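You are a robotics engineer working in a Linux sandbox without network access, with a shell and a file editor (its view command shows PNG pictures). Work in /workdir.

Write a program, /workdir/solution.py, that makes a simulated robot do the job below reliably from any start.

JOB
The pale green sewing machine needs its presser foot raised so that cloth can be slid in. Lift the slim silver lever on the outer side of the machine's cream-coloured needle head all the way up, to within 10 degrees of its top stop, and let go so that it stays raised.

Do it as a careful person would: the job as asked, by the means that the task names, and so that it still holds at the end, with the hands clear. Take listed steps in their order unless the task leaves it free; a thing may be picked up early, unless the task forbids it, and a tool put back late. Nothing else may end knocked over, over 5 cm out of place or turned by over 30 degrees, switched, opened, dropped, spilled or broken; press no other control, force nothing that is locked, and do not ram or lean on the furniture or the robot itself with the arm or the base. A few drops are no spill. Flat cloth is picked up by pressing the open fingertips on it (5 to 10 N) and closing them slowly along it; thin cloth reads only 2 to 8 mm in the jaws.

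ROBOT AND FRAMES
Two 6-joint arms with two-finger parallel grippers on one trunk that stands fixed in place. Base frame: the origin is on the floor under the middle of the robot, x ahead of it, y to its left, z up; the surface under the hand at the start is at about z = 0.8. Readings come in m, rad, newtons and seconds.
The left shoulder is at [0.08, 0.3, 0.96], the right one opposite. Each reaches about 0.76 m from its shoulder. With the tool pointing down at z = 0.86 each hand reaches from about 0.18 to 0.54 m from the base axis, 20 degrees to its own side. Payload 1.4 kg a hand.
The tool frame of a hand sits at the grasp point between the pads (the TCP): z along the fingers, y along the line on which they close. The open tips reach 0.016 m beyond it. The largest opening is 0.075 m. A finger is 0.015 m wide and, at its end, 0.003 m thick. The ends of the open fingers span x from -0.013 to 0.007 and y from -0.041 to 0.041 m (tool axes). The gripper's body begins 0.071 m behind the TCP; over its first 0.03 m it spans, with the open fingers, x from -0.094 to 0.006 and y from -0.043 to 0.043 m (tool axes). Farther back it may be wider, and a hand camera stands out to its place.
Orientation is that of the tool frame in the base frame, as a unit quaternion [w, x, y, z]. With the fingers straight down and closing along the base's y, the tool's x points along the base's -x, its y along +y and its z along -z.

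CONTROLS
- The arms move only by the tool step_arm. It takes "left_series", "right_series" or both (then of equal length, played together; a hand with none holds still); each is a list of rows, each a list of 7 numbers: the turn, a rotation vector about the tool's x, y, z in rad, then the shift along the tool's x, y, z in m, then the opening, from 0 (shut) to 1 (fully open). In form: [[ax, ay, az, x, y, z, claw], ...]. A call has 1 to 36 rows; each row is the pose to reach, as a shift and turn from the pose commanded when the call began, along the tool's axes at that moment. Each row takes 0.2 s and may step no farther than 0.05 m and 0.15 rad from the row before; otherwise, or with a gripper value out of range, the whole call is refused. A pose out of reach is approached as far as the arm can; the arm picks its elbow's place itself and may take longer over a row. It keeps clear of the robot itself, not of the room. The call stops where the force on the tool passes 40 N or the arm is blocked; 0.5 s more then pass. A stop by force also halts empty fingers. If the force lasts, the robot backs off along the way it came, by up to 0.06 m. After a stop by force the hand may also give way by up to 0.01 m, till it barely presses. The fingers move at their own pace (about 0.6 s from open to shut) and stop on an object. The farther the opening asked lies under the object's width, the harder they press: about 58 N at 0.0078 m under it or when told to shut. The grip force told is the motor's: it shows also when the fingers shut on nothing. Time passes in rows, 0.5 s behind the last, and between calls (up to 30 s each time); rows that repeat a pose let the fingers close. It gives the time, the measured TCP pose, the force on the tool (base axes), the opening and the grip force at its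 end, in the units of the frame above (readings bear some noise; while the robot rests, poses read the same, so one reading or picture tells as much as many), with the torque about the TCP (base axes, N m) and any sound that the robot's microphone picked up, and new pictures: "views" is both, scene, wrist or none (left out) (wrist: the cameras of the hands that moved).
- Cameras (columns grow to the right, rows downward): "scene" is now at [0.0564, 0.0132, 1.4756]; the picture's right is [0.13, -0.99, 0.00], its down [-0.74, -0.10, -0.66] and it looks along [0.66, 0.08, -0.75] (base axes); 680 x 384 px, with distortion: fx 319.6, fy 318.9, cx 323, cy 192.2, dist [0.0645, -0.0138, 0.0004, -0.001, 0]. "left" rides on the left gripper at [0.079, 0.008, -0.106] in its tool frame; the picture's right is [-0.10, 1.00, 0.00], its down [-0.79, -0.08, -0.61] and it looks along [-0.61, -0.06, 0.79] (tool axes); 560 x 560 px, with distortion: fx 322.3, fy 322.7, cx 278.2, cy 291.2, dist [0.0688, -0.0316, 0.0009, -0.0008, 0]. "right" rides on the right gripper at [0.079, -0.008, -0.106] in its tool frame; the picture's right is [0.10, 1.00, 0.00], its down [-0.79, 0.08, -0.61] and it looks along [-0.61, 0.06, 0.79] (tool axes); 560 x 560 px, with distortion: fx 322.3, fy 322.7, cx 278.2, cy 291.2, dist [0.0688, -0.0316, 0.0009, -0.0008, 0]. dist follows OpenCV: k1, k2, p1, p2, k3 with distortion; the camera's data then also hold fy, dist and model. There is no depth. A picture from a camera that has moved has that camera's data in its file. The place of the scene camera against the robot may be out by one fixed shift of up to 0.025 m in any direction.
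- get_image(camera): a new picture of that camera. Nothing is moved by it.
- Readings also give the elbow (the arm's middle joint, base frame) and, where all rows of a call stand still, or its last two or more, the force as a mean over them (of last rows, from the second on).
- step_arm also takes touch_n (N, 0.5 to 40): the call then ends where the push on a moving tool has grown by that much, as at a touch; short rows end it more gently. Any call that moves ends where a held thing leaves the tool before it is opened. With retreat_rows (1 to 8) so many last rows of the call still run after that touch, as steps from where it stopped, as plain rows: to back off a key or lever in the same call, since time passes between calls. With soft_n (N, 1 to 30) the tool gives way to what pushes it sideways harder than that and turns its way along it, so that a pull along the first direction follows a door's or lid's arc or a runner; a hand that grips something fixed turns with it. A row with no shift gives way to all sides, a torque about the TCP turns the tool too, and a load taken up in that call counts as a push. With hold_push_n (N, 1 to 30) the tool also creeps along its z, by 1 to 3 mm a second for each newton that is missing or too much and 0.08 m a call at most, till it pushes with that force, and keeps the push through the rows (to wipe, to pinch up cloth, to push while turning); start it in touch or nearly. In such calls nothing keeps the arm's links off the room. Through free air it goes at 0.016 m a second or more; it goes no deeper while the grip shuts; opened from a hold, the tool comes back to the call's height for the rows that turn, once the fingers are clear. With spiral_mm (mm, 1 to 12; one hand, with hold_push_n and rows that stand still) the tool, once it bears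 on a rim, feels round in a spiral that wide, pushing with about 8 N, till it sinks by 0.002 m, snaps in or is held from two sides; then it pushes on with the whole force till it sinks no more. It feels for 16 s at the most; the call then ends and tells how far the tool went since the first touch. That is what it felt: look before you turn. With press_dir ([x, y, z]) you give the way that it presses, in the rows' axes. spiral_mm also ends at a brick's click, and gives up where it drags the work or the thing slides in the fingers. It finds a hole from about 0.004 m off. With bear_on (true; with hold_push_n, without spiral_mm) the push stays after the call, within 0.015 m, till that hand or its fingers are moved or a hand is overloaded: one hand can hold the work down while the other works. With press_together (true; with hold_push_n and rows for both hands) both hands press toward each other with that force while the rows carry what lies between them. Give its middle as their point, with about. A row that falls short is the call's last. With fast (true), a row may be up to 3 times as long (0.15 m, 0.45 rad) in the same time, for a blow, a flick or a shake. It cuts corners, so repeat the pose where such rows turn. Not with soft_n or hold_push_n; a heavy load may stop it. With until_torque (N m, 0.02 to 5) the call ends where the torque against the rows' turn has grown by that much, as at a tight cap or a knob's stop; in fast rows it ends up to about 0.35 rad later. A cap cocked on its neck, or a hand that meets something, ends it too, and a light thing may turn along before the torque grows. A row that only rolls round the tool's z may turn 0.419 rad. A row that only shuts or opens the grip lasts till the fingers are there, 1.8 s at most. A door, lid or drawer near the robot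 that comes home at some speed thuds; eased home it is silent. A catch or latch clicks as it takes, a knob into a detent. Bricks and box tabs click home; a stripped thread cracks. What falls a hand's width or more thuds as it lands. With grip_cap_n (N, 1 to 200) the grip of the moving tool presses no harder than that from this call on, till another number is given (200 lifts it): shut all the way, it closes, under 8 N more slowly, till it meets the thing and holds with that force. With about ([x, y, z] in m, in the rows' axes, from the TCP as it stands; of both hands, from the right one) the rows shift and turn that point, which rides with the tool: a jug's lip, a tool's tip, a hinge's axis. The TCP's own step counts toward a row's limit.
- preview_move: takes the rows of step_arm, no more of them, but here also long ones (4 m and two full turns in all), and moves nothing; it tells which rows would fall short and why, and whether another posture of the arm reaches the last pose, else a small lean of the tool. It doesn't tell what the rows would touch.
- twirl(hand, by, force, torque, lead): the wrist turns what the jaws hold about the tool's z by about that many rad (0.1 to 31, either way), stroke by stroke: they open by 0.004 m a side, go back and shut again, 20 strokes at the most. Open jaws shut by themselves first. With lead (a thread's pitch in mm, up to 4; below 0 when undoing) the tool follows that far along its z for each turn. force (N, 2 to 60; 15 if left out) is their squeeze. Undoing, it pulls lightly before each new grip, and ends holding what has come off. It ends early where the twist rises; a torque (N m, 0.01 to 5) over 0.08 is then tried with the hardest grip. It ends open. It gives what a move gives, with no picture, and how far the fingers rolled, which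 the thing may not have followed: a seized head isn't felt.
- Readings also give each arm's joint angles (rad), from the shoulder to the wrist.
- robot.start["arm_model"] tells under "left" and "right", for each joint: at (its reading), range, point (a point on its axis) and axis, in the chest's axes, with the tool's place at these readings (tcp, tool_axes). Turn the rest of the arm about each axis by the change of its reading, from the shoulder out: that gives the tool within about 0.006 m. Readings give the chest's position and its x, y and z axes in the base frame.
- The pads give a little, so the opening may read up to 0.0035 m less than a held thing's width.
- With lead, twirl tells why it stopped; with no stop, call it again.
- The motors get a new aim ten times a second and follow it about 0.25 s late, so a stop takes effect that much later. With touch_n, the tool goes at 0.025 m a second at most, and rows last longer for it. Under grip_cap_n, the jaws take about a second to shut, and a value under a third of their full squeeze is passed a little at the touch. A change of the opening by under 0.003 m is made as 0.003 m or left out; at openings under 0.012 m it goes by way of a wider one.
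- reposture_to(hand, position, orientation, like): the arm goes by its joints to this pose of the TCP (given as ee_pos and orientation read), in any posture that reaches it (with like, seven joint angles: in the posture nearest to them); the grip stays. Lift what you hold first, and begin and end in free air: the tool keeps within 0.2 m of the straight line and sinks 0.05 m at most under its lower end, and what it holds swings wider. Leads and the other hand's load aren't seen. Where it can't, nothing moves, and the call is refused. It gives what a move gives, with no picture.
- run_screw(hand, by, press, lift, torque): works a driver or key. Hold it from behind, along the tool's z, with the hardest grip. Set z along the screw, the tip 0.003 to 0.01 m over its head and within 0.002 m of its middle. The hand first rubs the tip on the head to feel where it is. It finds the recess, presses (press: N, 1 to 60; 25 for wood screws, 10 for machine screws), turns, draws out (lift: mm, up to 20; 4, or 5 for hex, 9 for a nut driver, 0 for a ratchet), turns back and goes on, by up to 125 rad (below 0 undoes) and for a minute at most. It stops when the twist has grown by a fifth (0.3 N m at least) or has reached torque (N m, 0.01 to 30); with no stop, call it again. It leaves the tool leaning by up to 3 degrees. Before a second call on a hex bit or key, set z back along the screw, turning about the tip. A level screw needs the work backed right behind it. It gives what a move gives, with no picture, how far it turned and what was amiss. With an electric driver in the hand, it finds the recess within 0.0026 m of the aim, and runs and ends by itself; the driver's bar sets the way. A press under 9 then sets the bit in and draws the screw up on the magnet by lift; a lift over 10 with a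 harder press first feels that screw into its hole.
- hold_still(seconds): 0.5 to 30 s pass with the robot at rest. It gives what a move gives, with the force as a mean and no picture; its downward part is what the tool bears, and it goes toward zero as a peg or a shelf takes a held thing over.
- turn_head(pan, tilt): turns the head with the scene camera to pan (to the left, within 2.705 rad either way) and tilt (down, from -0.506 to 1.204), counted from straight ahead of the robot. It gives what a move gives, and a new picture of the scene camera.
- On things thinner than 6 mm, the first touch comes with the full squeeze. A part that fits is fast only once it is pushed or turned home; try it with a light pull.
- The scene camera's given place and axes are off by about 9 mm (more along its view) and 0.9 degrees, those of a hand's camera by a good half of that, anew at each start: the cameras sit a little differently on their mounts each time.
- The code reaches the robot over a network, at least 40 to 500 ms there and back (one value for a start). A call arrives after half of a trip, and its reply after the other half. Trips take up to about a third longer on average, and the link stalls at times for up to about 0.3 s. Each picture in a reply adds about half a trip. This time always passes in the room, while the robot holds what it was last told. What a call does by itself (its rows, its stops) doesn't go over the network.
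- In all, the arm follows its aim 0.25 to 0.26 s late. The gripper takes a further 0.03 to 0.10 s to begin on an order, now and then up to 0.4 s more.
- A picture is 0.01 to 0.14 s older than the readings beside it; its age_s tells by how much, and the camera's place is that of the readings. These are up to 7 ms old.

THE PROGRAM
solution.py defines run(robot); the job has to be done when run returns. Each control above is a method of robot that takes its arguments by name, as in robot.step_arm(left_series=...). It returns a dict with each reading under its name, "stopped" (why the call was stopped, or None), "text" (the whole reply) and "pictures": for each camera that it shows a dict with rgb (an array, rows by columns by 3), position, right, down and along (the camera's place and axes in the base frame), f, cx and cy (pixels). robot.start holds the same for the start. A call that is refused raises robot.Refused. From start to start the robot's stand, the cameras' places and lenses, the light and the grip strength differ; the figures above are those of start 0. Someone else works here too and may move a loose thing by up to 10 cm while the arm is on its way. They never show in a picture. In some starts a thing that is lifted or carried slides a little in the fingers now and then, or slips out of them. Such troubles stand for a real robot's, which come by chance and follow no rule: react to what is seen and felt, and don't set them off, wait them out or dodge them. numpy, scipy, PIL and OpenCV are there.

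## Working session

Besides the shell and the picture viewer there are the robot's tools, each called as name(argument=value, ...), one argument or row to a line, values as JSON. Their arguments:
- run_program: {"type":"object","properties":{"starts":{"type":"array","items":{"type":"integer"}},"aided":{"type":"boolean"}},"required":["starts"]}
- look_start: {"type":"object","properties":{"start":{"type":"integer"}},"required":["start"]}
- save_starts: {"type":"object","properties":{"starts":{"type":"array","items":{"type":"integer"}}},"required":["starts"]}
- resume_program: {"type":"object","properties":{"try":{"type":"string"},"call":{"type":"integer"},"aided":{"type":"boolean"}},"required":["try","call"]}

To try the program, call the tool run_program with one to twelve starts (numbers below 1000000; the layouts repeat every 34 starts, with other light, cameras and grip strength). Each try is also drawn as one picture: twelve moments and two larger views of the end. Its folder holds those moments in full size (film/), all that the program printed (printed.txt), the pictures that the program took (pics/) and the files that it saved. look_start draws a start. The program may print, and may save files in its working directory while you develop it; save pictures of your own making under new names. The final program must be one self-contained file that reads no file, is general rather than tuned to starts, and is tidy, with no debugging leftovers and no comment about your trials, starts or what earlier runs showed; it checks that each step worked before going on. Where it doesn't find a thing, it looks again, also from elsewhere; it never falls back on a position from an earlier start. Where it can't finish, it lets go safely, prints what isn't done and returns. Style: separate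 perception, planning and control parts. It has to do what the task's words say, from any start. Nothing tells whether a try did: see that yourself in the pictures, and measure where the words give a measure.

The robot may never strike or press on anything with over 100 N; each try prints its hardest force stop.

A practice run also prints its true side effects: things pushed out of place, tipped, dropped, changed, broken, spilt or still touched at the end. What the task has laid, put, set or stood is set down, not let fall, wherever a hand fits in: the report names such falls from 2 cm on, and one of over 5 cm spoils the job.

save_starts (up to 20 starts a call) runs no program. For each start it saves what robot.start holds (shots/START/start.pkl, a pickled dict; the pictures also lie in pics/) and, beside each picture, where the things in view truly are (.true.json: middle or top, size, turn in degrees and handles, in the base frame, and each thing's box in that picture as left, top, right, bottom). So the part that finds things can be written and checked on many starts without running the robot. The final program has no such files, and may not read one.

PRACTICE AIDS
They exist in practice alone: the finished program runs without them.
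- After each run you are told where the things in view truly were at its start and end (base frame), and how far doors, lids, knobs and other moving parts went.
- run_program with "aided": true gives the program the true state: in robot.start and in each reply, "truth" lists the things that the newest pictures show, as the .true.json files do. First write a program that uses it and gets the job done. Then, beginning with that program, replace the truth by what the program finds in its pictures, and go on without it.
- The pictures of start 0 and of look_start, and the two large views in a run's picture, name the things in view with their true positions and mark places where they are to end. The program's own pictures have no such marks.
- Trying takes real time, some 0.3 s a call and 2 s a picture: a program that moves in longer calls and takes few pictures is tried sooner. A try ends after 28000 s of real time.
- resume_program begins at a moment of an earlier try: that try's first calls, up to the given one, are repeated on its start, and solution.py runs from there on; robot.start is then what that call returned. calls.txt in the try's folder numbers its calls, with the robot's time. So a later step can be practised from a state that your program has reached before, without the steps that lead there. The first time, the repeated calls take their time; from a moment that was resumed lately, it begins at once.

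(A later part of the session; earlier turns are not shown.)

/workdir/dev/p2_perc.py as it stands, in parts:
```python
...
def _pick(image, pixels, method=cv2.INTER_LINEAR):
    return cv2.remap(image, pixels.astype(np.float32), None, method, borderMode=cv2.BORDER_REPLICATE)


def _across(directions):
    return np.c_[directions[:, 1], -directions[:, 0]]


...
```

```bash
cd /workdir/dev && cat build.sh && sh build.sh && wc -l ../solution.py && sed -n 1,330p ../solution.py
```

```text
cd /workdir/dev; cat p1_head.py p2_perc.py p3_plan.py p4_ctrl.py $1 > ../solution.py; python3 -m pyflakes ../solution.py 2>/dev/null; python3 -c "import ast;ast.parse(open('/workdir/solution.py').read())"
646 ../solution.py
"""Raise the presser foot of the sewing machine by its lever.

The machine is found by matching its outline to the edges in a picture, first roughly with
the head camera, then closely with the right hand's camera, which also sees the fingers.
The lower finger of the open hand goes under the lever's end and follows its arc to the top
stop. The hand then draws back, and the lever's angle is measured again.

Machine frame: the origin is the lever's pivot, x runs from the front to the back, y out of
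the head's outer face and z up. The lever's angle counts down from its top stop, where it
lies level and points to the front.
"""
import itertools
from dataclasses import dataclass

import cv2
import numpy as np
from scipy.spatial.transform import Rotation

HAND = "right"
TABLE_Z = 0.8


# ------------------------------------------------------------------ geometry

@dataclass(frozen=True)
class Pose:
    """A rigid placement: axes as columns, and the origin."""
    axes: np.ndarray
    origin: np.ndarray

    def place(self, points):
        return np.asarray(points) @ self.axes.T + self.origin

    def local(self, points):
        return (np.asarray(points) - self.origin) @ self.axes

    def __matmul__(self, other):
        return Pose(self.axes @ other.axes, self.place(other.origin))

    def inverse(self):
        return Pose(self.axes.T, -self.origin @ self.axes)

    def nudged(self, step):
        """Turned about its origin by step[:3] and shifted by step[3:], in the outer axes."""
        return Pose(Rotation.from_rotvec(step[:3]).as_matrix() @ self.axes, self.origin + step[3:])

    def offset_from(self, other):
        """The step that nudges the other pose to this one."""
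        return np.r_[Rotation.from_matrix(self.axes @ other.axes.T).as_rotvec(), self.origin - other.origin]


IDENTITY = Pose(np.eye(3), np.zeros(3))


def turn(axis, degrees):
    return Rotation.from_euler(axis, degrees, degrees=True).as_matrix()


def swing(point, rotation):
    """The motion that turns everything by a rotation vector about an axis through the point."""
    axes = Rotation.from_rotvec(rotation).as_matrix()
    return Pose(axes, point - axes @ point)


def unit(vectors):
    return vectors / np.linalg.norm(vectors, axis=-1, keepdims=True)


@dataclass(frozen=True)
class Block:
    """A box with rounded edges."""
    low: tuple
    high: tuple
    radius: float

    def silhouette(self, eye):
        """The straight pieces of its outline as seen from the eye, as pairs of end points."""
        core = np.array([np.add(self.low, self.radius), np.subtract(self.high, self.radius)])
        pieces = []
        for along, side_a, side_b in itertools.product(range(3), (0, 1), (0, 1)):
            across = [(along + 1) % 3, (along + 2) % 3]
            centre = core[[side_a, side_b], across]
            sight = eye[across] - centre
            spread = np.arccos(min(1.0, self.radius / np.hypot(*sight)))
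            for bearing in np.arctan2(sight[1], sight[0]) + np.array([-spread, spread]):
                normal = np.array([np.cos(bearing), np.sin(bearing)])
                if (normal[0] > 0) == side_a and (normal[1] > 0) == side_b:
                    piece = core.copy()
                    piece[:, across] = centre + self.radius * normal
                    pieces.append(piece)
        return np.reshape(pieces, (-1, 2, 3))

    def hides(self, points, eye):
        inset = 0.2 * self.radius
        bounds = np.array([np.add(self.low, inset), np.subtract(self.high, inset)])
        crossings = (bounds[:, None] - eye) / (points - eye + 1e-12)
        enters, leaves = crossings.min(0).max(1), crossings.max(0).min(1)
        return (enters < leaves) & (enters < 1.0)


def sample(pieces, eye, spacing):
    """Points and directions along straight pieces, about `spacing` rad apart for the eye."""
    sights = unit(pieces - eye)
    counts = (np.linalg.norm(sights[:, 1] - sights[:, 0], axis=1) / spacing).astype(int)
    index = np.repeat(np.arange(len(pieces)), counts)
    share = (np.arange(len(index)) - np.repeat(np.cumsum(counts) - counts, counts) + 0.5) / counts[index]
    runs = (pieces[:, 1] - pieces[:, 0])[index]
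    return pieces[index, 0] + share[:, None] * runs, unit(runs)


def chain(corners):
    corners = np.asarray(corners)
    return np.stack([corners[:-1], corners[1:]], axis=1)


# -------------------------------------------------------------------- shapes

BED = Block((-0.090, -0.400, -0.200), (0.090, 0.010, -0.140), 0.004)
HEAD = Block((-0.0453, -0.083, -0.0644), (0.0453, -0.005, 0.080), 0.016)
BEAM = Block((-0.040, -0.330, -0.009), (0.040, -0.040, 0.074), 0.016)
PILLAR = Block((-0.059, -0.390, -0.160), (0.059, -0.290, 0.072), 0.015)
BODY = (BED, HEAD, BEAM, PILLAR)
NEEDLE_PLATE = chain([(-0.040, -0.082, -0.1396), (0.020, -0.082, -0.1396), (0.020, -0.0075, -0.1396),
                      (-0.040, -0.0075, -0.1396), (-0.040, -0.082, -0.1396)])
HEAD_FRONT = np.array([(HEAD.low[0], y, z) for y in (-0.06, -0.045, -0.03) for z in np.linspace(-0.04, 0.065, 8)])
BEAM_FRONT = np.array([(BEAM.low[0], y, z) for y in np.linspace(-0.28, -0.12, 9) for z in (0.015, 0.03, 0.05)])
LEVER = Block((-0.055, -0.0025, -0.004), (0.005, 0.0065, 0.004), 0.0012)
LEVER_TRAVEL = 60.0

# One finger in the tool frame, with y counted outward from its pad. The hand stays open throughout.
OPEN_GAP = 0.075
PAD_SPOT = (-0.0175, 0.0, -0.002)   # on the pad's slanted edge, well back from the tip
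FINGER_EDGES = np.concatenate([
    chain([(0.0045, 0.0025, 0.0147), (0.0073, 0.006, -0.015), (0.0105, 0.0165, -0.048)]),
    chain([(0.0045, 0.0, 0.0145), (-0.006, 0.0, 0.0145), (-0.036, 0.0, -0.028)])])
FINGER_HULL = np.array([(0.005, 0.0, 0.016), (0.005, 0.003, 0.016), (-0.007, 0.0, 0.015), (-0.055, 0.0, -0.056),
                        (0.012, 0.019, -0.055), (0.013, 0.019, -0.072), (-0.03, 0.019, -0.072)])
PALM_HULL = np.array(list(itertools.product((-0.05, 0.013), (-0.056, 0.056), (-0.085, -0.068))))


def on_both_fingers(points):
    outer = points + np.array([0.0, OPEN_GAP / 2, 0.0])
    return outer, outer * np.array([1.0, -1.0, 1.0])


def machine_outline(eye, spacing):
    points, directions = [], []
    for owner in BODY:
        pieces = owner.silhouette(eye)
        if owner is BED:
            pieces = np.concatenate([pieces, NEEDLE_PLATE])
        own_points, own_directions = sample(pieces, eye, spacing)
        hidden = np.any([block.hides(own_points, eye) for block in BODY if block is not owner], axis=0)
        points.append(own_points[~hidden])
        directions.append(own_directions[~hidden])
    return np.concatenate(points), np.concatenate(directions)


def lever_outline(eye, spacing):
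    return sample(LEVER.silhouette(eye), eye, spacing)


def fingers_outline(eye, spacing):
    return sample(np.concatenate(on_both_fingers(FINGER_EDGES)), eye, spacing)


def lever_pose(angle):
    return Pose(turn("y", -angle), np.zeros(3))


# ---------------------------------------------------------------- perception

class View:
    """A picture with its camera. Poses are in the base frame as that camera's readings give it."""

    def __init__(self, picture):
        axes = np.array([picture["right"], picture["down"], picture["along"]]).T
        self.camera = Pose(Rotation.from_matrix(axes).as_matrix(), np.array(picture["position"], float))
        self.focal = (float(picture["f"]), float(picture.get("fy", picture["f"])))
        self.centre = (float(picture["cx"]), float(picture["cy"]))
        self.distortion = [float(k) for k in picture.get("dist", np.zeros(5))]
        rgb = np.asarray(picture["rgb"], np.float32)
        self.tones = cv2.GaussianBlur(np.log(rgb + 0.25 * rgb.mean() + 1.0), (0, 0), 0.7)
        self.clear = np.pad(np.ones(np.subtract(rgb.shape[:2], 8), np.uint8), 4)

    def project(self, points):
        return self._through_lens(*np.moveaxis(self.camera.local(points), -1, 0))

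    def _through_lens(self, x, y, z):
        z = np.maximum(z, 0.005)
        x, y = x / z, y / z
        k1, k2, p1, p2, k3 = self.distortion
        r2 = np.minimum(x * x + y * y, 2.0)
        radial = 1 + r2 * (k1 + r2 * (k2 + r2 * k3)) + 2 * (p1 * y + p2 * x)
        return np.stack([(x * radial + p2 * r2) * self.focal[0] + self.centre[0],
                         (y * radial + p1 * r2) * self.focal[1] + self.centre[1]], axis=-1)

    def mask_hand(self, fingers):
        """Leaves out the part of the picture that the robot's own hand covers."""
        for hull in (*on_both_fingers(FINGER_HULL), PALM_HULL):
            corners = cv2.convexHull(self.project(fingers.place(hull)).round().astype(np.int32))
            cv2.fillConvexPoly(self.clear, corners, 0)
            cv2.polylines(self.clear, [corners], True, 0, 7)

    def shows(self, pixels):
        columns, rows = np.clip(pixels.round(), 0, np.subtract(self.clear.shape[::-1], 1)).astype(int).T
        return self.clear[rows, columns] > 0

    def greenness(self, points):
        tones = _pick(self.tones, self.project(points)[None])[0]
        return float(np.median(tones[:, 1] - tones[:, 0]))

    def trace(self, outline, pose, spacing=4.0):
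        """The outline's points in the clear part of the picture: in its own frame, in pixels, and their normals."""
        points, directions = outline(pose.local(self.camera.origin), spacing / self.focal[0])
        pixels = self.project(pose.place(points))
        tangents = self.project(pose.place(points + 1e-4 * directions)) - pixels
        shown = self.shows(pixels)
        return points[shown], pixels[shown], _across(unit(tangents[shown]))

    def edge_field(self, blur):
        """Each pixel's edge as (cos, sin) of twice its normal's angle, of length 1 where it is distinct."""
        dx, dy = (cv2.Sobel(self.tones, cv2.CV_32F, *order, scale=1 / 8) for order in ((1, 0), (0, 1)))
        xx, yy, xy = (cv2.GaussianBlur((a * b).sum(2), (0, 0), blur) for a, b in ((dx, dx), (dy, dy), (dx, dy)))
        weight = self.clear / (xx + yy + 0.04 ** 2 / (1 + blur))
        return (np.dstack([xx - yy, 2 * xy]) * weight[..., None]).astype(np.float32)

    def best_offset(self, field, outline, pose, offsets):
        """Tries the outline at each offset from the pose; gives the best score and its pose."""
        points, _, normals = self.trace(outline, pose, 8.0)
        if len(points) < 12:
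            return 0.0, pose
        seen = self.camera.local(pose.place(points)).astype(np.float32)
        shifts = (offsets @ self.camera.axes).astype(np.float32)
        found = _pick(field, self._through_lens(*(shifts.T[:, :, None] + seen.T[:, None, :])))
        doubled = np.c_[normals[:, 0] ** 2 - normals[:, 1] ** 2, 2 * normals[:, 0] * normals[:, 1]]
        scores = np.tensordot(found, doubled.astype(np.float32), 2) / (len(points) + 10)
        return scores.max(), Pose(pose.axes, pose.origin + offsets[scores.argmax()])

    def nearest_edges(self, pixels, normals, reach):
        """How far along each normal the most telling edge lies, and how distinct it is, from 0 to 1."""
        steps = np.arange(-reach - 0.5, reach + 0.51, 0.25)
        line = pixels[:, None] + steps[:, None] * normals[:, None]
        strips = np.array([_pick(self.tones, line + k * _across(normals)[:, None], cv2.INTER_CUBIC) for k in (-2, 0, 2)])
        slopes = strips[:, :, 4:] - strips[:, :, :-4]
        contrast = np.linalg.norm(slopes.mean(0), axis=2)
        unevenness = np.linalg.norm(strips[2] - strips[0], axis=2)[:, 2:-2] / 2
        peaks = (contrast >= np.roll(contrast, 1, 1)) & (contrast >= np.roll(contrast, -1, 1))
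        peaks[:, [0, -1]] = False
        trust = peaks * contrast ** 2 / (contrast ** 2 + unevenness ** 2 + 0.04 ** 2)
        best = (trust * np.sqrt(contrast) * np.exp(-(steps[2:-2] / reach) ** 2)).argmax(1)
        return steps[2:-2][best], trust[np.arange(len(best)), best]

    def agreement(self, outline, pose, expected):
        """The share of the outline that lies on edges. It counts as having `expected` points at least."""
        _, pixels, normals = self.trace(outline, pose)
        if len(pixels) == 0:
            return 0.0
        gaps, trust = self.nearest_edges(pixels, normals, 3)
        return float((trust / (1 + (gaps / 1.3) ** 4)).sum() / max(len(pixels), expected))

    def refine(self, outline, pose, prior, spread, reaches):
        """Fits the pose to the edges, held softly to the prior by its spread (three rad, three m)."""
        stiffness = np.diag(np.asarray(spread) ** -2.0)
        for reach in reaches:
            points, pixels, normals = self.trace(outline, pose)
            if len(points) < 12:
                break
            gaps, trust = self.nearest_edges(pixels, normals, reach)
            slopes = np.stack([((self.project(pose.nudged(1e-5 * e).place(points)) - pixels) * normals).sum(1) / 1e-5
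                               for e in np.eye(6)], axis=1)
            step = np.zeros(6)
            for _ in range(5):
                weights = trust / (1 + ((slopes @ step - gaps) / (0.4 * reach)) ** 2) / reach
                step = np.linalg.solve(slopes.T @ (slopes * weights[:, None]) + stiffness,
                                       slopes.T @ (gaps * weights) - stiffness @ pose.offset_from(prior))
            pose = pose.nudged(step)
        return pose

    def locate(self, outline, guesses, offsets, blur, spread, expected, tried):
        """The best fit of the outline around any of the guessed poses, with its agreement."""
        field = self.edge_field(blur)
        ranked = sorted(((*self.best_offset(field, outline, guess, offsets), guess) for guess in guesses),
                        key=lambda entry: -entry[0])
        fits = [self.refine(outline, shifted, guess, spread, (10, 8, 6, 4, 3, 3, 2, 2))
                for _, shifted, guess in ranked[:tried]]
        return max(((fit, self.agreement(outline, fit, expected)) for fit in fits), key=lambda entry: entry[1])


def _pick(image, pixels, method=cv2.INTER_LINEAR):
    return cv2.remap(image, pixels.astype(np.float32), None, method, borderMode=cv2.BORDER_REPLICATE)


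def _across(directions):
    return np.c_[directions[:, 1], -directions[:, 0]]


def _grid(step, *counts):
    """Points `step` apart, from -count to +count steps along each axis."""
    return step * np.array(list(itertools.product(*(range(-n, n + 1) for n in counts))), float)


def find_machine_on_table(view):
    """Searches the table within the arm's range. Gives the machine's rough pose, set upright, or None."""
    middle = np.array([0.7, -0.1, TABLE_Z - BED.low[2]])
    guesses = [Pose(turn("z", yaw), middle + cell) for cell in _grid(0.11, 2, 4, 0) for yaw in range(-24, 25, 6)]
    spread = (0.015, 0.015, 0.1, 0.1, 0.1, 0.015)
    pose, score = view.locate(machine_outline, guesses, _grid(0.01, 5, 5, 1), 1.0, spread, expected=100, tried=12)
    beam_over_head = view.greenness(pose.place(BEAM_FRONT)) - view.greenness(pose.place(HEAD_FRONT))
    if score < 0.45 or beam_over_head < 0.04:
        return None
    return Pose(turn("z", np.degrees(np.arctan2(pose.axes[1, 0], pose.axes[0, 0]))), pose.origin)


def find_fingers(view, tool):
    """The open fingers' pose in the tool frame as the hand's camera sees it, or None. Its mount is not exact."""
    spread = (0.004,) * 3 + (0.01,) * 3
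    pose, score = view.locate(fingers_outline, [tool], _grid(0.002, 9, 9, 9), 2.0, spread, expected=60, tried=1)
    return tool.inverse() @ pose if score >= 0.7 else None


def find_machine_near(view, guess, doubt):
    """The machine's pose in a hand camera's view, up to `doubt` m from the guess along each axis, or None."""
    guesses = [guess.nudged(np.r_[tilt, 0, 0, 0]) for tilt in _grid(doubt, 1, 1, 1)]
    offsets = _grid(doubt / 10, 10, 10, 10) if doubt > 0.03 else _grid(doubt / 5, 5, 5, 5)
    pose, score = view.locate(machine_outline, guesses, offsets, 2.5, (0.1,) * 6, expected=120, tried=10)
    return pose if score >= 0.55 else None


def find_lever(view, machine):
```

```bash
cd /workdir/dev && sed -n 330,650p ../solution.py; awk 'length>120{print FILENAME": "FNR": "length}' ../solution.py
```

```text
def find_lever(view, machine):
    """The lever's angle in degrees, seen from close by, or None. Its pivot may lie a little off the machine's."""
    field = view.edge_field(1.0)
    shifts = _grid(0.0006, 6, 0, 6) @ machine.axes.T
    angles = np.arange(-8.0, LEVER_TRAVEL + 8.1)
    fits = [view.best_offset(field, lever_outline, machine @ lever_pose(angle), shifts)[1] for angle in angles]
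    scores = [view.agreement(lever_outline, fit, expected=30) for fit in fits]
    return float(np.clip(angles[np.argmax(scores)], 0.0, LEVER_TRAVEL)) if max(scores) >= 0.5 else None


# ------------------------------------------------------------------ planning
# A place is where the spot on the lower pad that carries the lever lies in the machine frame.

LOWER_PAD = np.subtract(PAD_SPOT, (0.0, OPEN_GAP / 2, 0.0))
WORK_YAWS = (-42.0, -39.0, -36.0, -32.0)   # the first lays the fingers' slanted edges along the head, the others reach farther
LEAN = 1.5         # degrees; the upper finger meets the head first, so the lower one cannot catch under it
ADVANCE = 8.0      # degrees that the hand is sent ahead of the lever
FACE_PUSH = 0.5    # N that keep the fingers close to the head's face
BESIDE_LEVER = np.array([-0.06, 0.042, -0.045])
INSPECTION_YAW = -38.0

# The stops on the way there: place, yaw, and how far off the machine may be expected.
WAY_IN = (((-0.21, 0.06, -0.04), -10.0, 0.06), ((-0.14, 0.055, -0.04), -25.0, 0.025))

# Each search takes another pan and tilt of the head (None: as it stands) and shifts those stops.
SEARCHES = ((None, (0.0, 0.0, 0.0)),
            ((-0.35, 0.70), (0.0, 0.02, 0.02)),
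            ((0.10, 0.60), (-0.02, 0.03, -0.01)),
            ((-0.75, 0.75), (0.0, 0.01, 0.03)))
INSPECTION_SHIFTS = ((0.0, 0.0, 0.0), (0.02, -0.01, 0.015), (0.01, 0.015, -0.01))


def fingers_at(place, yaw):
    """The pose of the fingers, level and one above the other, with the camera away from the machine."""
    ahead = np.array([[0.0, 0.0, 1.0], [1.0, 0.0, 0.0], [0.0, 1.0, 0.0]])
    axes = turn("x", LEAN) @ turn("z", yaw) @ ahead
    return Pose(axes, place - axes @ LOWER_PAD)


def lever_tip(angle):
    """The lower edge of the lever's free end."""
    return lever_pose(angle).place((LEVER.low[0], 0.0, LEVER.low[2]))


def angle_at_height(height):
    """The angle of a lever whose tip rests on a pad at this height."""
    angles = np.arange(LEVER_TRAVEL, -20.0, -2.0)
    return float(np.interp(height, [lever_tip(angle)[2] for angle in angles], angles))


def entry_path(angle):
    """In from the side, below the tip. It also draws back a little, so the joints already move as in the lift."""
    end = lever_tip(angle) - (0.0, 0.0, 0.007)
    return [end + share * np.array([0.005, 0.024, 0.0]) for share in np.linspace(1.0, 0.0, 7)]


def is_under(place, angle):
    behind, outside, above = place - lever_tip(angle)
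    return abs(behind) < 0.015 and abs(outside) < 0.008 and -0.018 < above < 0.002


def lifting_step(height, push):
    """For a pad at this height: its next place on the lever's arc, and the force that it is to exert."""
    angle = angle_at_height(height)
    return lever_tip(max(angle - ADVANCE, -3.0)), lever_pose(angle).place((0.0, -FACE_PUSH, push))


# ------------------------------------------------------------------- control

JOINT_STIFFNESS = (80.0, 80.0, 80.0, 80.0, 10.0, 10.0, 10.0)   # N m / rad
MOST_ROWS = 36
PUSH_STEP = 1.0    # N
MOST_PUSH = 16.0   # N
NEAR_STOP = 8.0    # degrees from which the lifting is watched
AT_STOP = 2.0      # degrees at which it ends
RAISED = 6.0       # degrees that count as raised, with a margin for the measurement
ATTEMPTS = 4


class Setback(Exception):
    """A step did not work."""


class Arm:
    """The arm, with the pose that it was last sent to: each call's rows count from there."""

    def __init__(self, robot):
        self.robot = robot
        self.model = robot.start["arm_model"][HAND]
        self.readings = robot.start
        self.aim = self.tool

    @property
    def tool(self):
        w, x, y, z = self.readings[f"{HAND}_orientation"]
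        return Pose(Rotation.from_quat([x, y, z, w]).as_matrix(), np.array(self.readings[f"{HAND}_ee_pos"], float))

    def reaches(self, target):
        return f"{HAND} hand would fall short" not in self.robot.preview_move(**self._series([target]))

    def move(self, aim, pace=0.008, views="none"):
        """Sends the open hand straight to a new aim, by at most `pace` m a row."""
        way = aim.offset_from(self.aim)
        count = 1 + int(max(np.linalg.norm(way[:3]) / (4 * pace), np.linalg.norm(way[3:]) / pace))
        poses = [self.aim.nudged(way * (k + 1) / count) for k in range(count)]
        for first in range(0, count, MOST_ROWS):
            self._play(poses[first:first + MOST_ROWS], views)

    def travel(self, target, pace=0.025):
        """Moves through free air and checks that the hand has arrived."""
        self.move(target, pace)
        miss = target.offset_from(self.tool)
        if np.linalg.norm(miss[:3]) > 0.15 or np.linalg.norm(miss[3:]) > 0.035:
            self.aim = self.tool
            raise Setback("the hand did not get to where it was sent")

    def creep(self, target):
        """A short step that allows for how far the arm now trails its aim."""
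        self.move(self.aim.nudged(target.offset_from(self.tool)))

    def push(self, target, point, force):
        """Aims beyond the target by as much as the soft joints yield when the point exerts the force."""
        lead = IDENTITY
        for (pivot, axis), stiffness in zip(self._joint_axes(), JOINT_STIFFNESS):
            torque = axis @ np.cross(point - pivot, force)
            lead = lead @ swing(pivot, axis * torque / stiffness)
        self.move(lead @ target)

    def view(self):
        """A new picture from the hand's camera, with readings to match."""
        self.move(self.aim, views="wrist")
        return View(self.readings["pictures"][HAND])

    def _joint_axes(self):
        link = Pose(np.transpose(self.readings["chest axes"]), np.array(self.readings["chest position"], float))
        changes = np.subtract(self.readings[f"{HAND}_joint angles"], self.model["at"])
        for pivot, axis, change in zip(np.array(self.model["point"]), np.array(self.model["axis"]), changes):
            yield link.place(pivot), link.axes @ axis
            link = link @ swing(pivot, axis * change)

    def _series(self, poses):
        steps = [self.aim.inverse() @ pose for pose in poses]
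        rows = [np.r_[Rotation.from_matrix(step.axes).as_rotvec(), step.origin, 1.0].tolist() for step in steps]
        return {f"{HAND}_series": rows}

    def _play(self, poses, views):
        self.readings = self.robot.step_arm(**self._series(poses), views=views)
        fell_short = any("out of reach" in name for name in self.readings)
        if fell_short or self.readings["stopped"]:
            self.aim = self.tool
            raise Setback("a pose was out of reach" if fell_short else f"the arm stopped: {self.readings['stopped']}")
        self.aim = poses[-1]


class Job:
    """The steps of the job, and what is known so far of the machine and the fingers."""

    def __init__(self, robot):
        self.robot = robot
        self.arm = Arm(robot)
        self.home = self.arm.tool
        self.fingers = find_fingers(View(robot.start["pictures"][HAND]), self.home)
        self.searches = iter(SEARCHES)
        self.machine = None
        self.lever_angle = None
        self.way_back = []

    def do(self):
        self.approach()
        for _ in range(ATTEMPTS):
            if self.lever_angle <= RAISED:
                break
            yaw = self.choose_yaw()
            try:
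                self.slip_under(yaw)
                self.lift(yaw)
            except Setback as setback:
                print(f"The lift was broken off: {setback}.")
            finally:
                self.let_go(yaw)
            self.robot.hold_still(seconds=2.0)
            try:
                self.inspect()
            except Setback:
                self.approach()
        if self.lever_angle > RAISED:
            raise Setback(f"the lever is still {self.lever_angle:.0f} degrees below its top stop")

    def approach(self):
        """Finds the machine and brings the hand beside the lever, looking at each stop on the way."""
        for head, shift in self.searches:
            self.back_off()
            reply = self.robot.turn_head(pan=head[0], tilt=head[1]) if head else self.robot.start
            self.machine = find_machine_on_table(View(reply["pictures"]["scene"]))
            if self.machine is None:
                continue
            try:
                self.go_on(self.home.nudged(np.array([0.0, 0.0, 0.0, 0.0, 0.0, 0.08])))
                for place, yaw, doubt in WAY_IN:
                    self.go_on(self.tool_at(np.add(place, shift), yaw))
                    self.find_machine(doubt)
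                self.way_back.append(self.arm.aim)
                self.inspect()
                return
            except Setback as setback:
                print(f"The approach was broken off: {setback}.")
        raise Setback("the hand could not be brought to the sewing machine's lever")

    def choose_yaw(self):
        farthest = entry_path(self.lever_angle)[0] + (0.005, 0.0, 0.0)
        for yaw in WORK_YAWS:
            if self.arm.reaches(self.tool_at(farthest, yaw)):
                return yaw
        raise Setback("the lever is out of reach")

    def slip_under(self, yaw):
        first, *places = entry_path(self.lever_angle)
        self.arm.travel(self.tool_at(first, yaw), pace=0.015)
        for place in places[:2]:
            self.arm.creep(self.tool_at(place, yaw))
        if not (self.look() or self.look(0.025)):
            raise Setback("the lever went out of sight")
        for place in places[2:]:
            self.arm.creep(self.tool_at(place, yaw))
        self.look()
        if not is_under(self.pad, self.lever_angle):
            raise Setback("the finger did not get under the lever")

    def lift(self, yaw):
        """Carries the lever along its arc to the stop, pushing harder only while it hardly moves."""
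        trail = self.arm.aim.offset_from(self.arm.tool)
        first_height = lever_tip(self.lever_angle)[2]
        push, stalls_at_top = 0.0, 0
        while push <= MOST_PUSH:
            height = self.pad[2]
            place, force = lifting_step(height, push)
            self.arm.push(self.tool_at(place, yaw).nudged(trail), self.machine.place(place), self.machine.axes @ force)
            stalled = self.pad[2] < height + 0.003
            angle = angle_at_height(self.pad[2])
            if angle < NEAR_STOP and self.look():
                angle = self.lever_angle
            if stalled:
                push += PUSH_STEP
                stalls_at_top += angle < RAISED
            if angle <= AT_STOP or stalls_at_top >= 4:
                return
            if self.pad[2] > lever_tip(0.0)[2] + 0.007:
                raise Setback("the finger slipped past the lever")
            if push > MOST_PUSH / 2 and self.pad[2] < first_height - 0.008:
                raise Setback("the finger is caught below the lever")
        raise Setback(f"the lever does not give way to {MOST_PUSH:.0f} N")

    def let_go(self, yaw):
        """Eases the push, lowers the pad off the lever and moves out to the side."""
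        self.arm.move(self.arm.tool.nudged(np.array([0.0, 0.0, 0.0, 0.0, 0.0, -0.015])), pace=0.012)
        self.arm.travel(self.tool_at((self.pad[0], BESIDE_LEVER[1], self.pad[2] - 0.01), yaw), pace=0.012)

    def inspect(self):
        """Measures the untouched lever from beside it."""
        for shift in INSPECTION_SHIFTS:
            self.arm.travel(self.tool_at(BESIDE_LEVER + shift, INSPECTION_YAW))
            if self.look(0.025) or self.look(0.06):
                return
        raise Setback("the hand's camera did not find the lever")

    def go_on(self, target):
        self.way_back.append(self.arm.aim)
        self.arm.travel(target)

    def back_off(self, keep=0):
        """Retraces the way in, but for its first `keep` legs."""
        while len(self.way_back) > keep:
            self.arm.travel(self.way_back.pop())

    def view(self):
        view = self.arm.view()
        self.fingers = self.fingers or find_fingers(view, self.arm.tool)
        if self.fingers is None:
            raise Setback("the hand's camera did not find the fingers")
        view.mask_hand(self.arm.tool @ self.fingers)
        return view

    def find_machine(self, doubt):
        machine = (find_machine_near(self.view(), self.machine, doubt)
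                   or find_machine_near(self.view(), self.machine, 0.06))
        if machine is None:
            raise Setback("the hand's camera did not find the machine")
        self.machine = machine

    def look(self, doubt=0.012):
        """Updates the machine's pose and the lever's angle if both are seen, and tells whether they are."""
        view = self.view()
        machine = find_machine_near(view, self.machine, doubt)
        angle = find_lever(view, machine) if machine else None
        if angle is not None:
            self.machine, self.lever_angle = machine, angle
        return angle is not None

    def tool_at(self, place, yaw):
        return self.machine @ fingers_at(place, yaw) @ (self.fingers or IDENTITY).inverse()

    @property
    def pad(self):
        return self.machine.local((self.arm.tool @ self.fingers).place(LOWER_PAD))


def run(robot):
    job = Job(robot)
    try:
        job.do()
        print(f"Done: the lever stays raised, {job.lever_angle:.0f} degrees from its top stop.")
    except (Setback, robot.Refused) as trouble:
        print(f"Not done: the presser foot is not known to be raised, as {trouble}.")
    try:
        job.back_off(keep=2)
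    except (Setback, robot.Refused) as trouble:
        print(f"The hand could not draw back fully: {trouble}.")
../solution.py: 244: 121
../solution.py: 344: 127
```

```bash
cd /workdir/dev && python3 - <<'EOF'
import re
p=open('p2_perc.py').read()
old="""        strips = np.array([_pick(self.tones, line + k * _across(normals)[:, None], cv2.INTER_CUBIC) for k in (-2, 0, 2)])
"""
new="""        sideways = _across(normals)[:, None]
        strips = np.array([_pick(self.tones, line + k * sideways, cv2.INTER_CUBIC) for k in (-2, 0, 2)])
"""
assert old in p
open('p2_perc.py','w').write(p.replace(old,new))
p=open('p3_plan.py').read()
old="""WORK_YAWS = (-42.0, -39.0, -36.0, -32.0)   # the first lays the fingers' slanted edges along the head, the others reach farther
"""
new="""WORK_YAWS = (-42.0, -39.0, -36.0, -32.0)   # the first lays the pads' edges along the head, the others reach farther
"""
assert old in p
open('p3_plan.py','w').write(p.replace(old,new))
EOF
sh build.sh; awk 'length>120{print FILENAME": "FNR": "length}' ../solution.py; grep -n -i "truth\|open(\|pickle\|debug" ../solution.py; md5sum ../solution.py
```

```text
a1f0ff1399f8d9f615119c0c95db3582  ../solution.py
```

run_program(
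  starts=[100,101,102,103,104,105,106,107,108,109,110,111],
)

```text
start 100: the program ran to its end; ended at 53 s after 36 calls; force stops 0; side effects: none; picture: runs/011_start100/film.png
truly, at the start (base frame, m): presser foot lever middle [0.725, -0.088, 0.978], turned to 60.0 degrees (shut 0.0, open 60.0); quilt block middle [0.567, -0.372, 0.801], its own corners [[0.488, -0.32, 0.801], [0.517, -0.445, 0.801], [0.642, -0.422, 0.801], [0.614, -0.297, 0.801]], 100% lying open; quilt block middle [0.572, -0.212, 0.801], its own corners [[0.5, -0.152, 0.801], [0.513, -0.279, 0.801], [0.641, -0.272, 0.801], [0.628, -0.144, 0.802]], 100% lying open; thimble middle [0.523, -0.48, 0.811], turned -90.0 degrees; wool pressing mat middle [0.638, 0.24, 0.806], turned -90.0 degrees; bobbin drawer middle [0.668, -0.24, 0.82], slid to 0.0 (shut 0.0, open 0.062); thread spool middle [0.538, -0.57, 0.822], turned -90.0 degrees; stitch dial middle [0.672, -0.43, 0.99], turned to 0.0 degrees (shut 0.0, open 120.0); quilt block middle [0.581, -0.053, 0.801], its own corners [[0.518, 0.016, 0.801], [0.515, -0.112, 0.801], [0.642, -0.12, 0.801], [0.645, 0.008, 0.801]], 100% lying open; sew key middle [0.693, -0.335, 1.032], slid to -0.0 (shut 0.0, open 0.004); sewing machine middle [0.738, -0.285, 0.946], turned -90.0 degrees; thread spool middle [0.548, -0.615, 0.822], turned -90.0 degrees; needle bar middle [0.718, -0.138, 0.942], slid to -0.0 (shut 0.0, open 0.02); presser foot middle [0.738, -0.135, 0.893], slid to 0.011 (shut 0.0, open 0.012); coat button middle [0.659, -0.603, 0.806], turned -86.0 degrees; thread spool middle [0.738, -0.41, 1.097], turned -90.0 degrees
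truly, at the end (base frame, m): presser foot lever middle [0.713, -0.088, 1.0], turned to 0.0 degrees (shut 0.0, open 60.0); quilt block middle [0.581, -0.053, 0.801], its own corners [[0.518, 0.016, 0.801], [0.515, -0.112, 0.801], [0.642, -0.12, 0.801], [0.645, 0.008, 0.801]], 100% lying open; needle bar middle [0.718, -0.138, 0.942], slid to -0.0 (shut 0.0, open 0.02); presser foot middle [0.738, -0.135, 0.904], slid to 0.0 (shut 0.0, open 0.012); wool pressing mat middle [0.638, 0.24, 0.806], turned -90.0 degrees; quilt block middle [0.572, -0.212, 0.801], its own corners [[0.5, -0.152, 0.801], [0.513, -0.279, 0.801], [0.641, -0.272, 0.801], [0.628, -0.144, 0.802]], 100% lying open; bobbin drawer middle [0.668, -0.24, 0.82], slid to 0.0 (shut 0.0, open 0.062); sew key middle [0.693, -0.335, 1.032], slid to -0.0 (shut 0.0, open 0.004); sewing machine middle [0.738, -0.285, 0.946], turned -90.0 degrees; quilt block middle [0.567, -0.372, 0.801], its own corners [[0.488, -0.32, 0.801], [0.517, -0.445, 0.801], [0.642, -0.422, 0.801], [0.614, -0.297, 0.801]], 100% lying open; stitch dial middle [0.672, -0.43, 0.99], turned to 0.0 degrees (shut 0.0, open 120.0); thread spool middle [0.738, -0.41, 1.097], turned -90.0 degrees
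truly, parts that move: presser foot lever turns from 0 (shut) to 60 (open) degrees: 60 at the start, -0 to 60 on the way, 0 at the end; bobbin drawer slides from 0 (shut) to 62 (open) mm: 0 at the start, 0 to 0 on the way, 0 at the end; stitch dial turns from 0 (shut) to 120 (open) degrees: 0 at the start, 0 to 0 on the way, 0 at the end; sew key slides from 0 (shut) to 4 (open) mm: -0 at the start, -0 to -0 on the way, -0 at the end; needle bar slides from 0 (shut) to 20 (open) mm: -0 at the start, -0 to -0 on the way, -0 at the end; presser foot slides from 0 (shut) to 12 (open) mm: 11 at the start, 0 to 11 on the way, 0 at the end; handwheel turns from 0 (shut) to 360 (open) degrees: -0 at the start, -0 to -0 on the way, -0 at the end; iron heat dial turns from 0 (shut) to 270 (open) degrees: 0 at the start, 0 to 0 on the way, 0 at the end
Done: the lever stays raised, 0 degrees from its top stop.

start 101: the program ran to its end; ended at 54 s after 34 calls; force stops 0; side effects: none; picture: runs/011_start101/film.png
truly, at the start (base frame, m): presser foot lever middle [0.725, -0.088, 0.978], turned to 60.0 degrees (shut 0.0, open 60.0); quilt block middle [0.567, -0.372, 0.801], its own corners [[0.488, -0.32, 0.801], [0.517, -0.445, 0.801], [0.642, -0.422, 0.801], [0.614, -0.297, 0.801]], 100% lying open; quilt block middle [0.572, -0.212, 0.801], its own corners [[0.5, -0.152, 0.801], [0.513, -0.279, 0.801], [0.641, -0.272, 0.801], [0.628, -0.144, 0.802]], 100% lying open; thimble middle [0.523, -0.48, 0.811], turned -90.0 degrees; wool pressing mat middle [0.638, 0.24, 0.806], turned -90.0 degrees; bobbin drawer middle [0.668, -0.24, 0.82], slid to 0.0 (shut 0.0, open 0.062); thread spool middle [0.538, -0.57, 0.822], turned -90.0 degrees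; quilt block middle [0.581, -0.053, 0.801], its own corners [[0.518, 0.016, 0.801], [0.515, -0.112, 0.801], [0.642, -0.12, 0.801], [0.645, 0.008, 0.801]], 100% lying open; stitch dial middle [0.672, -0.43, 0.99], turned to 0.0 degrees (shut 0.0, open 120.0); sew key middle [0.693, -0.335, 1.032], slid to -0.0 (shut 0.0, open 0.004); sewing machine middle [0.738, -0.285, 0.946], turned -90.0 degrees; thread spool middle [0.548, -0.615, 0.822], turned -90.0 degrees; needle bar middle [0.718, -0.138, 0.942], slid to -0.0 (shut 0.0, open 0.02); presser foot middle [0.738, -0.135, 0.893], slid to 0.011 (shut 0.0, open 0.012); thread spool middle [0.738, -0.41, 1.097], turned -90.0 degrees; handwheel middle [0.738, -0.5, 1.02], turned to -0.0 degrees (shut 0.0, open 360.0)
truly, at the end (base frame, m): presser foot lever middle [0.712, -0.088, 1.0], turned to 0.0 degrees (shut 0.0, open 60.0); quilt block middle [0.581, -0.053, 0.801], its own corners [[0.518, 0.016, 0.801], [0.515, -0.112, 0.801], [0.642, -0.12, 0.801], [0.645, 0.008, 0.801]], 100% lying open; needle bar middle [0.718, -0.138, 0.942], slid to -0.0 (shut 0.0, open 0.02); presser foot middle [0.738, -0.135, 0.904], slid to 0.0 (shut 0.0, open 0.012); wool pressing mat middle [0.638, 0.24, 0.806], turned -90.0 degrees; quilt block middle [0.572, -0.212, 0.801], its own corners [[0.5, -0.152, 0.801], [0.513, -0.279, 0.801], [0.641, -0.272, 0.801], [0.628, -0.144, 0.802]], 100% lying open; bobbin drawer middle [0.668, -0.24, 0.82], slid to 0.0 (shut 0.0, open 0.062); sewing machine middle [0.738, -0.285, 0.946], turned -90.0 degrees; sew key middle [0.693, -0.335, 1.032], slid to -0.0 (shut 0.0, open 0.004); quilt block middle [0.567, -0.372, 0.801], its own corners [[0.488, -0.32, 0.801], [0.517, -0.445, 0.801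], [0.642, -0.422, 0.801], [0.614, -0.297, 0.801]], 100% lying open; iron heat dial middle [0.898, 0.255, 0.879], turned to 0.0 degrees (shut 0.0, open 270.0)
truly, parts that move: presser foot lever turns from 0 (shut) to 60 (open) degrees: 60 at the start, -0 to 60 on the way, 0 at the end; bobbin drawer slides from 0 (shut) to 62 (open) mm: 0 at the start, 0 to 0 on the way, 0 at the end; stitch dial turns from 0 (shut) to 120 (open) degrees: 0 at the start, 0 to 0 on the way, 0 at the end; sew key slides from 0 (shut) to 4 (open) mm: -0 at the start, -0 to -0 on the way, -0 at the end; needle bar slides from 0 (shut) to 20 (open) mm: -0 at the start, -0 to -0 on the way, -0 at the end; presser foot slides from 0 (shut) to 12 (open) mm: 11 at the start, 0 to 11 on the way, 0 at the end; handwheel turns from 0 (shut) to 360 (open) degrees: -0 at the start, -0 to -0 on the way, -0 at the end; iron heat dial turns from 0 (shut) to 270 (open) degrees: 0 at the start, 0 to 0 on the way, 0 at the end
Done: the lever stays raised, 0 degrees from its top stop.

start 102: the program ran to its end; ended at 46 s after 35 calls; force stops 0; side effects: none; picture: runs/011_start102/film.png
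truly, at the start (base frame, m): presser foot lever middle [0.675, -0.138, 0.978], turned to 60.0 degrees (shut 0.0, open 60.0); quilt block middle [0.522, -0.262, 0.801], its own corners [[0.45, -0.202, 0.801], [0.463, -0.329, 0.801], [0.591, -0.322, 0.801], [0.578, -0.194, 0.802]], 100% lying open; quilt block middle [0.517, -0.422, 0.801], its own corners [[0.438, -0.37, 0.801], [0.467, -0.495, 0.801], [0.592, -0.472, 0.801], [0.564, -0.347, 0.801]], 100% lying open; bobbin drawer middle [0.618, -0.29, 0.82], slid to 0.0 (shut 0.0, open 0.062); wool pressing mat middle [0.588, 0.19, 0.806], turned -90.0 degrees; quilt block middle [0.531, -0.103, 0.801], its own corners [[0.468, -0.034, 0.801], [0.465, -0.162, 0.801], [0.592, -0.17, 0.801], [0.595, -0.042, 0.801]], 100% lying open; thimble middle [0.473, -0.53, 0.811], turned -90.0 degrees; sewing machine switch middle [0.609, -0.5, 0.867], turned to -0.0 degrees (shut 0.0, open 44.0); needle bar middle [0.668, -0.188, 0.942], slid to -0.0 (shut 0.0, open 0.02); sew key middle [0.643, -0.385, 1.032], slid to -0.0 (shut 0.0, open 0.004); sewing machine middle [0.688, -0.335, 0.946], turned -90.0 degrees; stitch dial middle [0.622, -0.48, 0.99], turned to 0.0 degrees (shut 0.0, open 120.0); presser foot middle [0.688, -0.185, 0.893], slid to 0.011 (shut 0.0, open 0.012); thread spool middle [0.488, -0.62, 0.822], turned -90.0 degrees; thread spool middle [0.688, -0.46, 1.097], turned -90.0 degrees; handwheel middle [0.688, -0.55, 1.02], turned to -0.0 degrees (shut 0.0, open 360.0)
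truly, at the end (base frame, m): presser foot lever middle [0.663, -0.138, 1.0], turned to 0.0 degrees (shut 0.0, open 60.0); quilt block middle [0.531, -0.103, 0.801], its own corners [[0.468, -0.034, 0.801], [0.465, -0.162, 0.801], [0.592, -0.17, 0.801], [0.595, -0.042, 0.801]], 100% lying open; wool pressing mat middle [0.588, 0.19, 0.806], turned -90.0 degrees; needle bar middle [0.668, -0.188, 0.942], slid to -0.0 (shut 0.0, open 0.02); presser foot middle [0.688, -0.185, 0.904], slid to 0.0 (shut 0.0, open 0.012); quilt block middle [0.522, -0.262, 0.801], its own corners [[0.45, -0.202, 0.801], [0.463, -0.329, 0.801], [0.591, -0.322, 0.801], [0.578, -0.194, 0.802]], 100% lying open; bobbin drawer middle [0.618, -0.29, 0.82], slid to 0.0 (shut 0.0, open 0.062); sew key middle [0.643, -0.385, 1.032], slid to -0.0 (shut 0.0, open 0.004); sewing machine middle [0.688, -0.335, 0.946], turned -90.0 degrees; quilt block middle [0.517, -0.422, 0.801], its own corners [[0.438, -0.37, 0.801], [0.467, -0.495, 0.801], [0.592, -0.472, 0.801], [0.564, -0.347, 0.801]], 100% lying open
truly, parts that move: presser foot lever turns from 0 (shut) to 60 (open) degrees: 60 at the start, -0 to 60 on the way, 0 at the end; bobbin drawer slides from 0 (shut) to 62 (open) mm: 0 at the start, 0 to 0 on the way, 0 at the end; sewing machine switch turns from 0 (shut) to 44 (open) degrees: -0 at the start, -0 to -0 on the way, -0 at the end; needle bar slides from 0 (shut) to 20 (open) mm: -0 at the start, -0 to -0 on the way, -0 at the end; sew key slides from 0 (shut) to 4 (open) mm: -0 at the start, -0 to -0 on the way, -0 at the end; stitch dial turns from 0 (shut) to 120 (open) degrees: 0 at the start, 0 to 0 on the way, 0 at the end; presser foot slides from 0 (shut) to 12 (open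) mm: 11 at the start, 0 to 11 on the way, 0 at the end; handwheel turns from 0 (shut) to 360 (open) degrees: -0 at the start, -0 to -0 on the way, -0 at the end
Done: the lever stays raised, 1 degrees from its top stop.

start 103: the program ran to its end; ended at 66 s after 41 calls; force stops 0; side effects: none; picture: runs/011_start103/film.png
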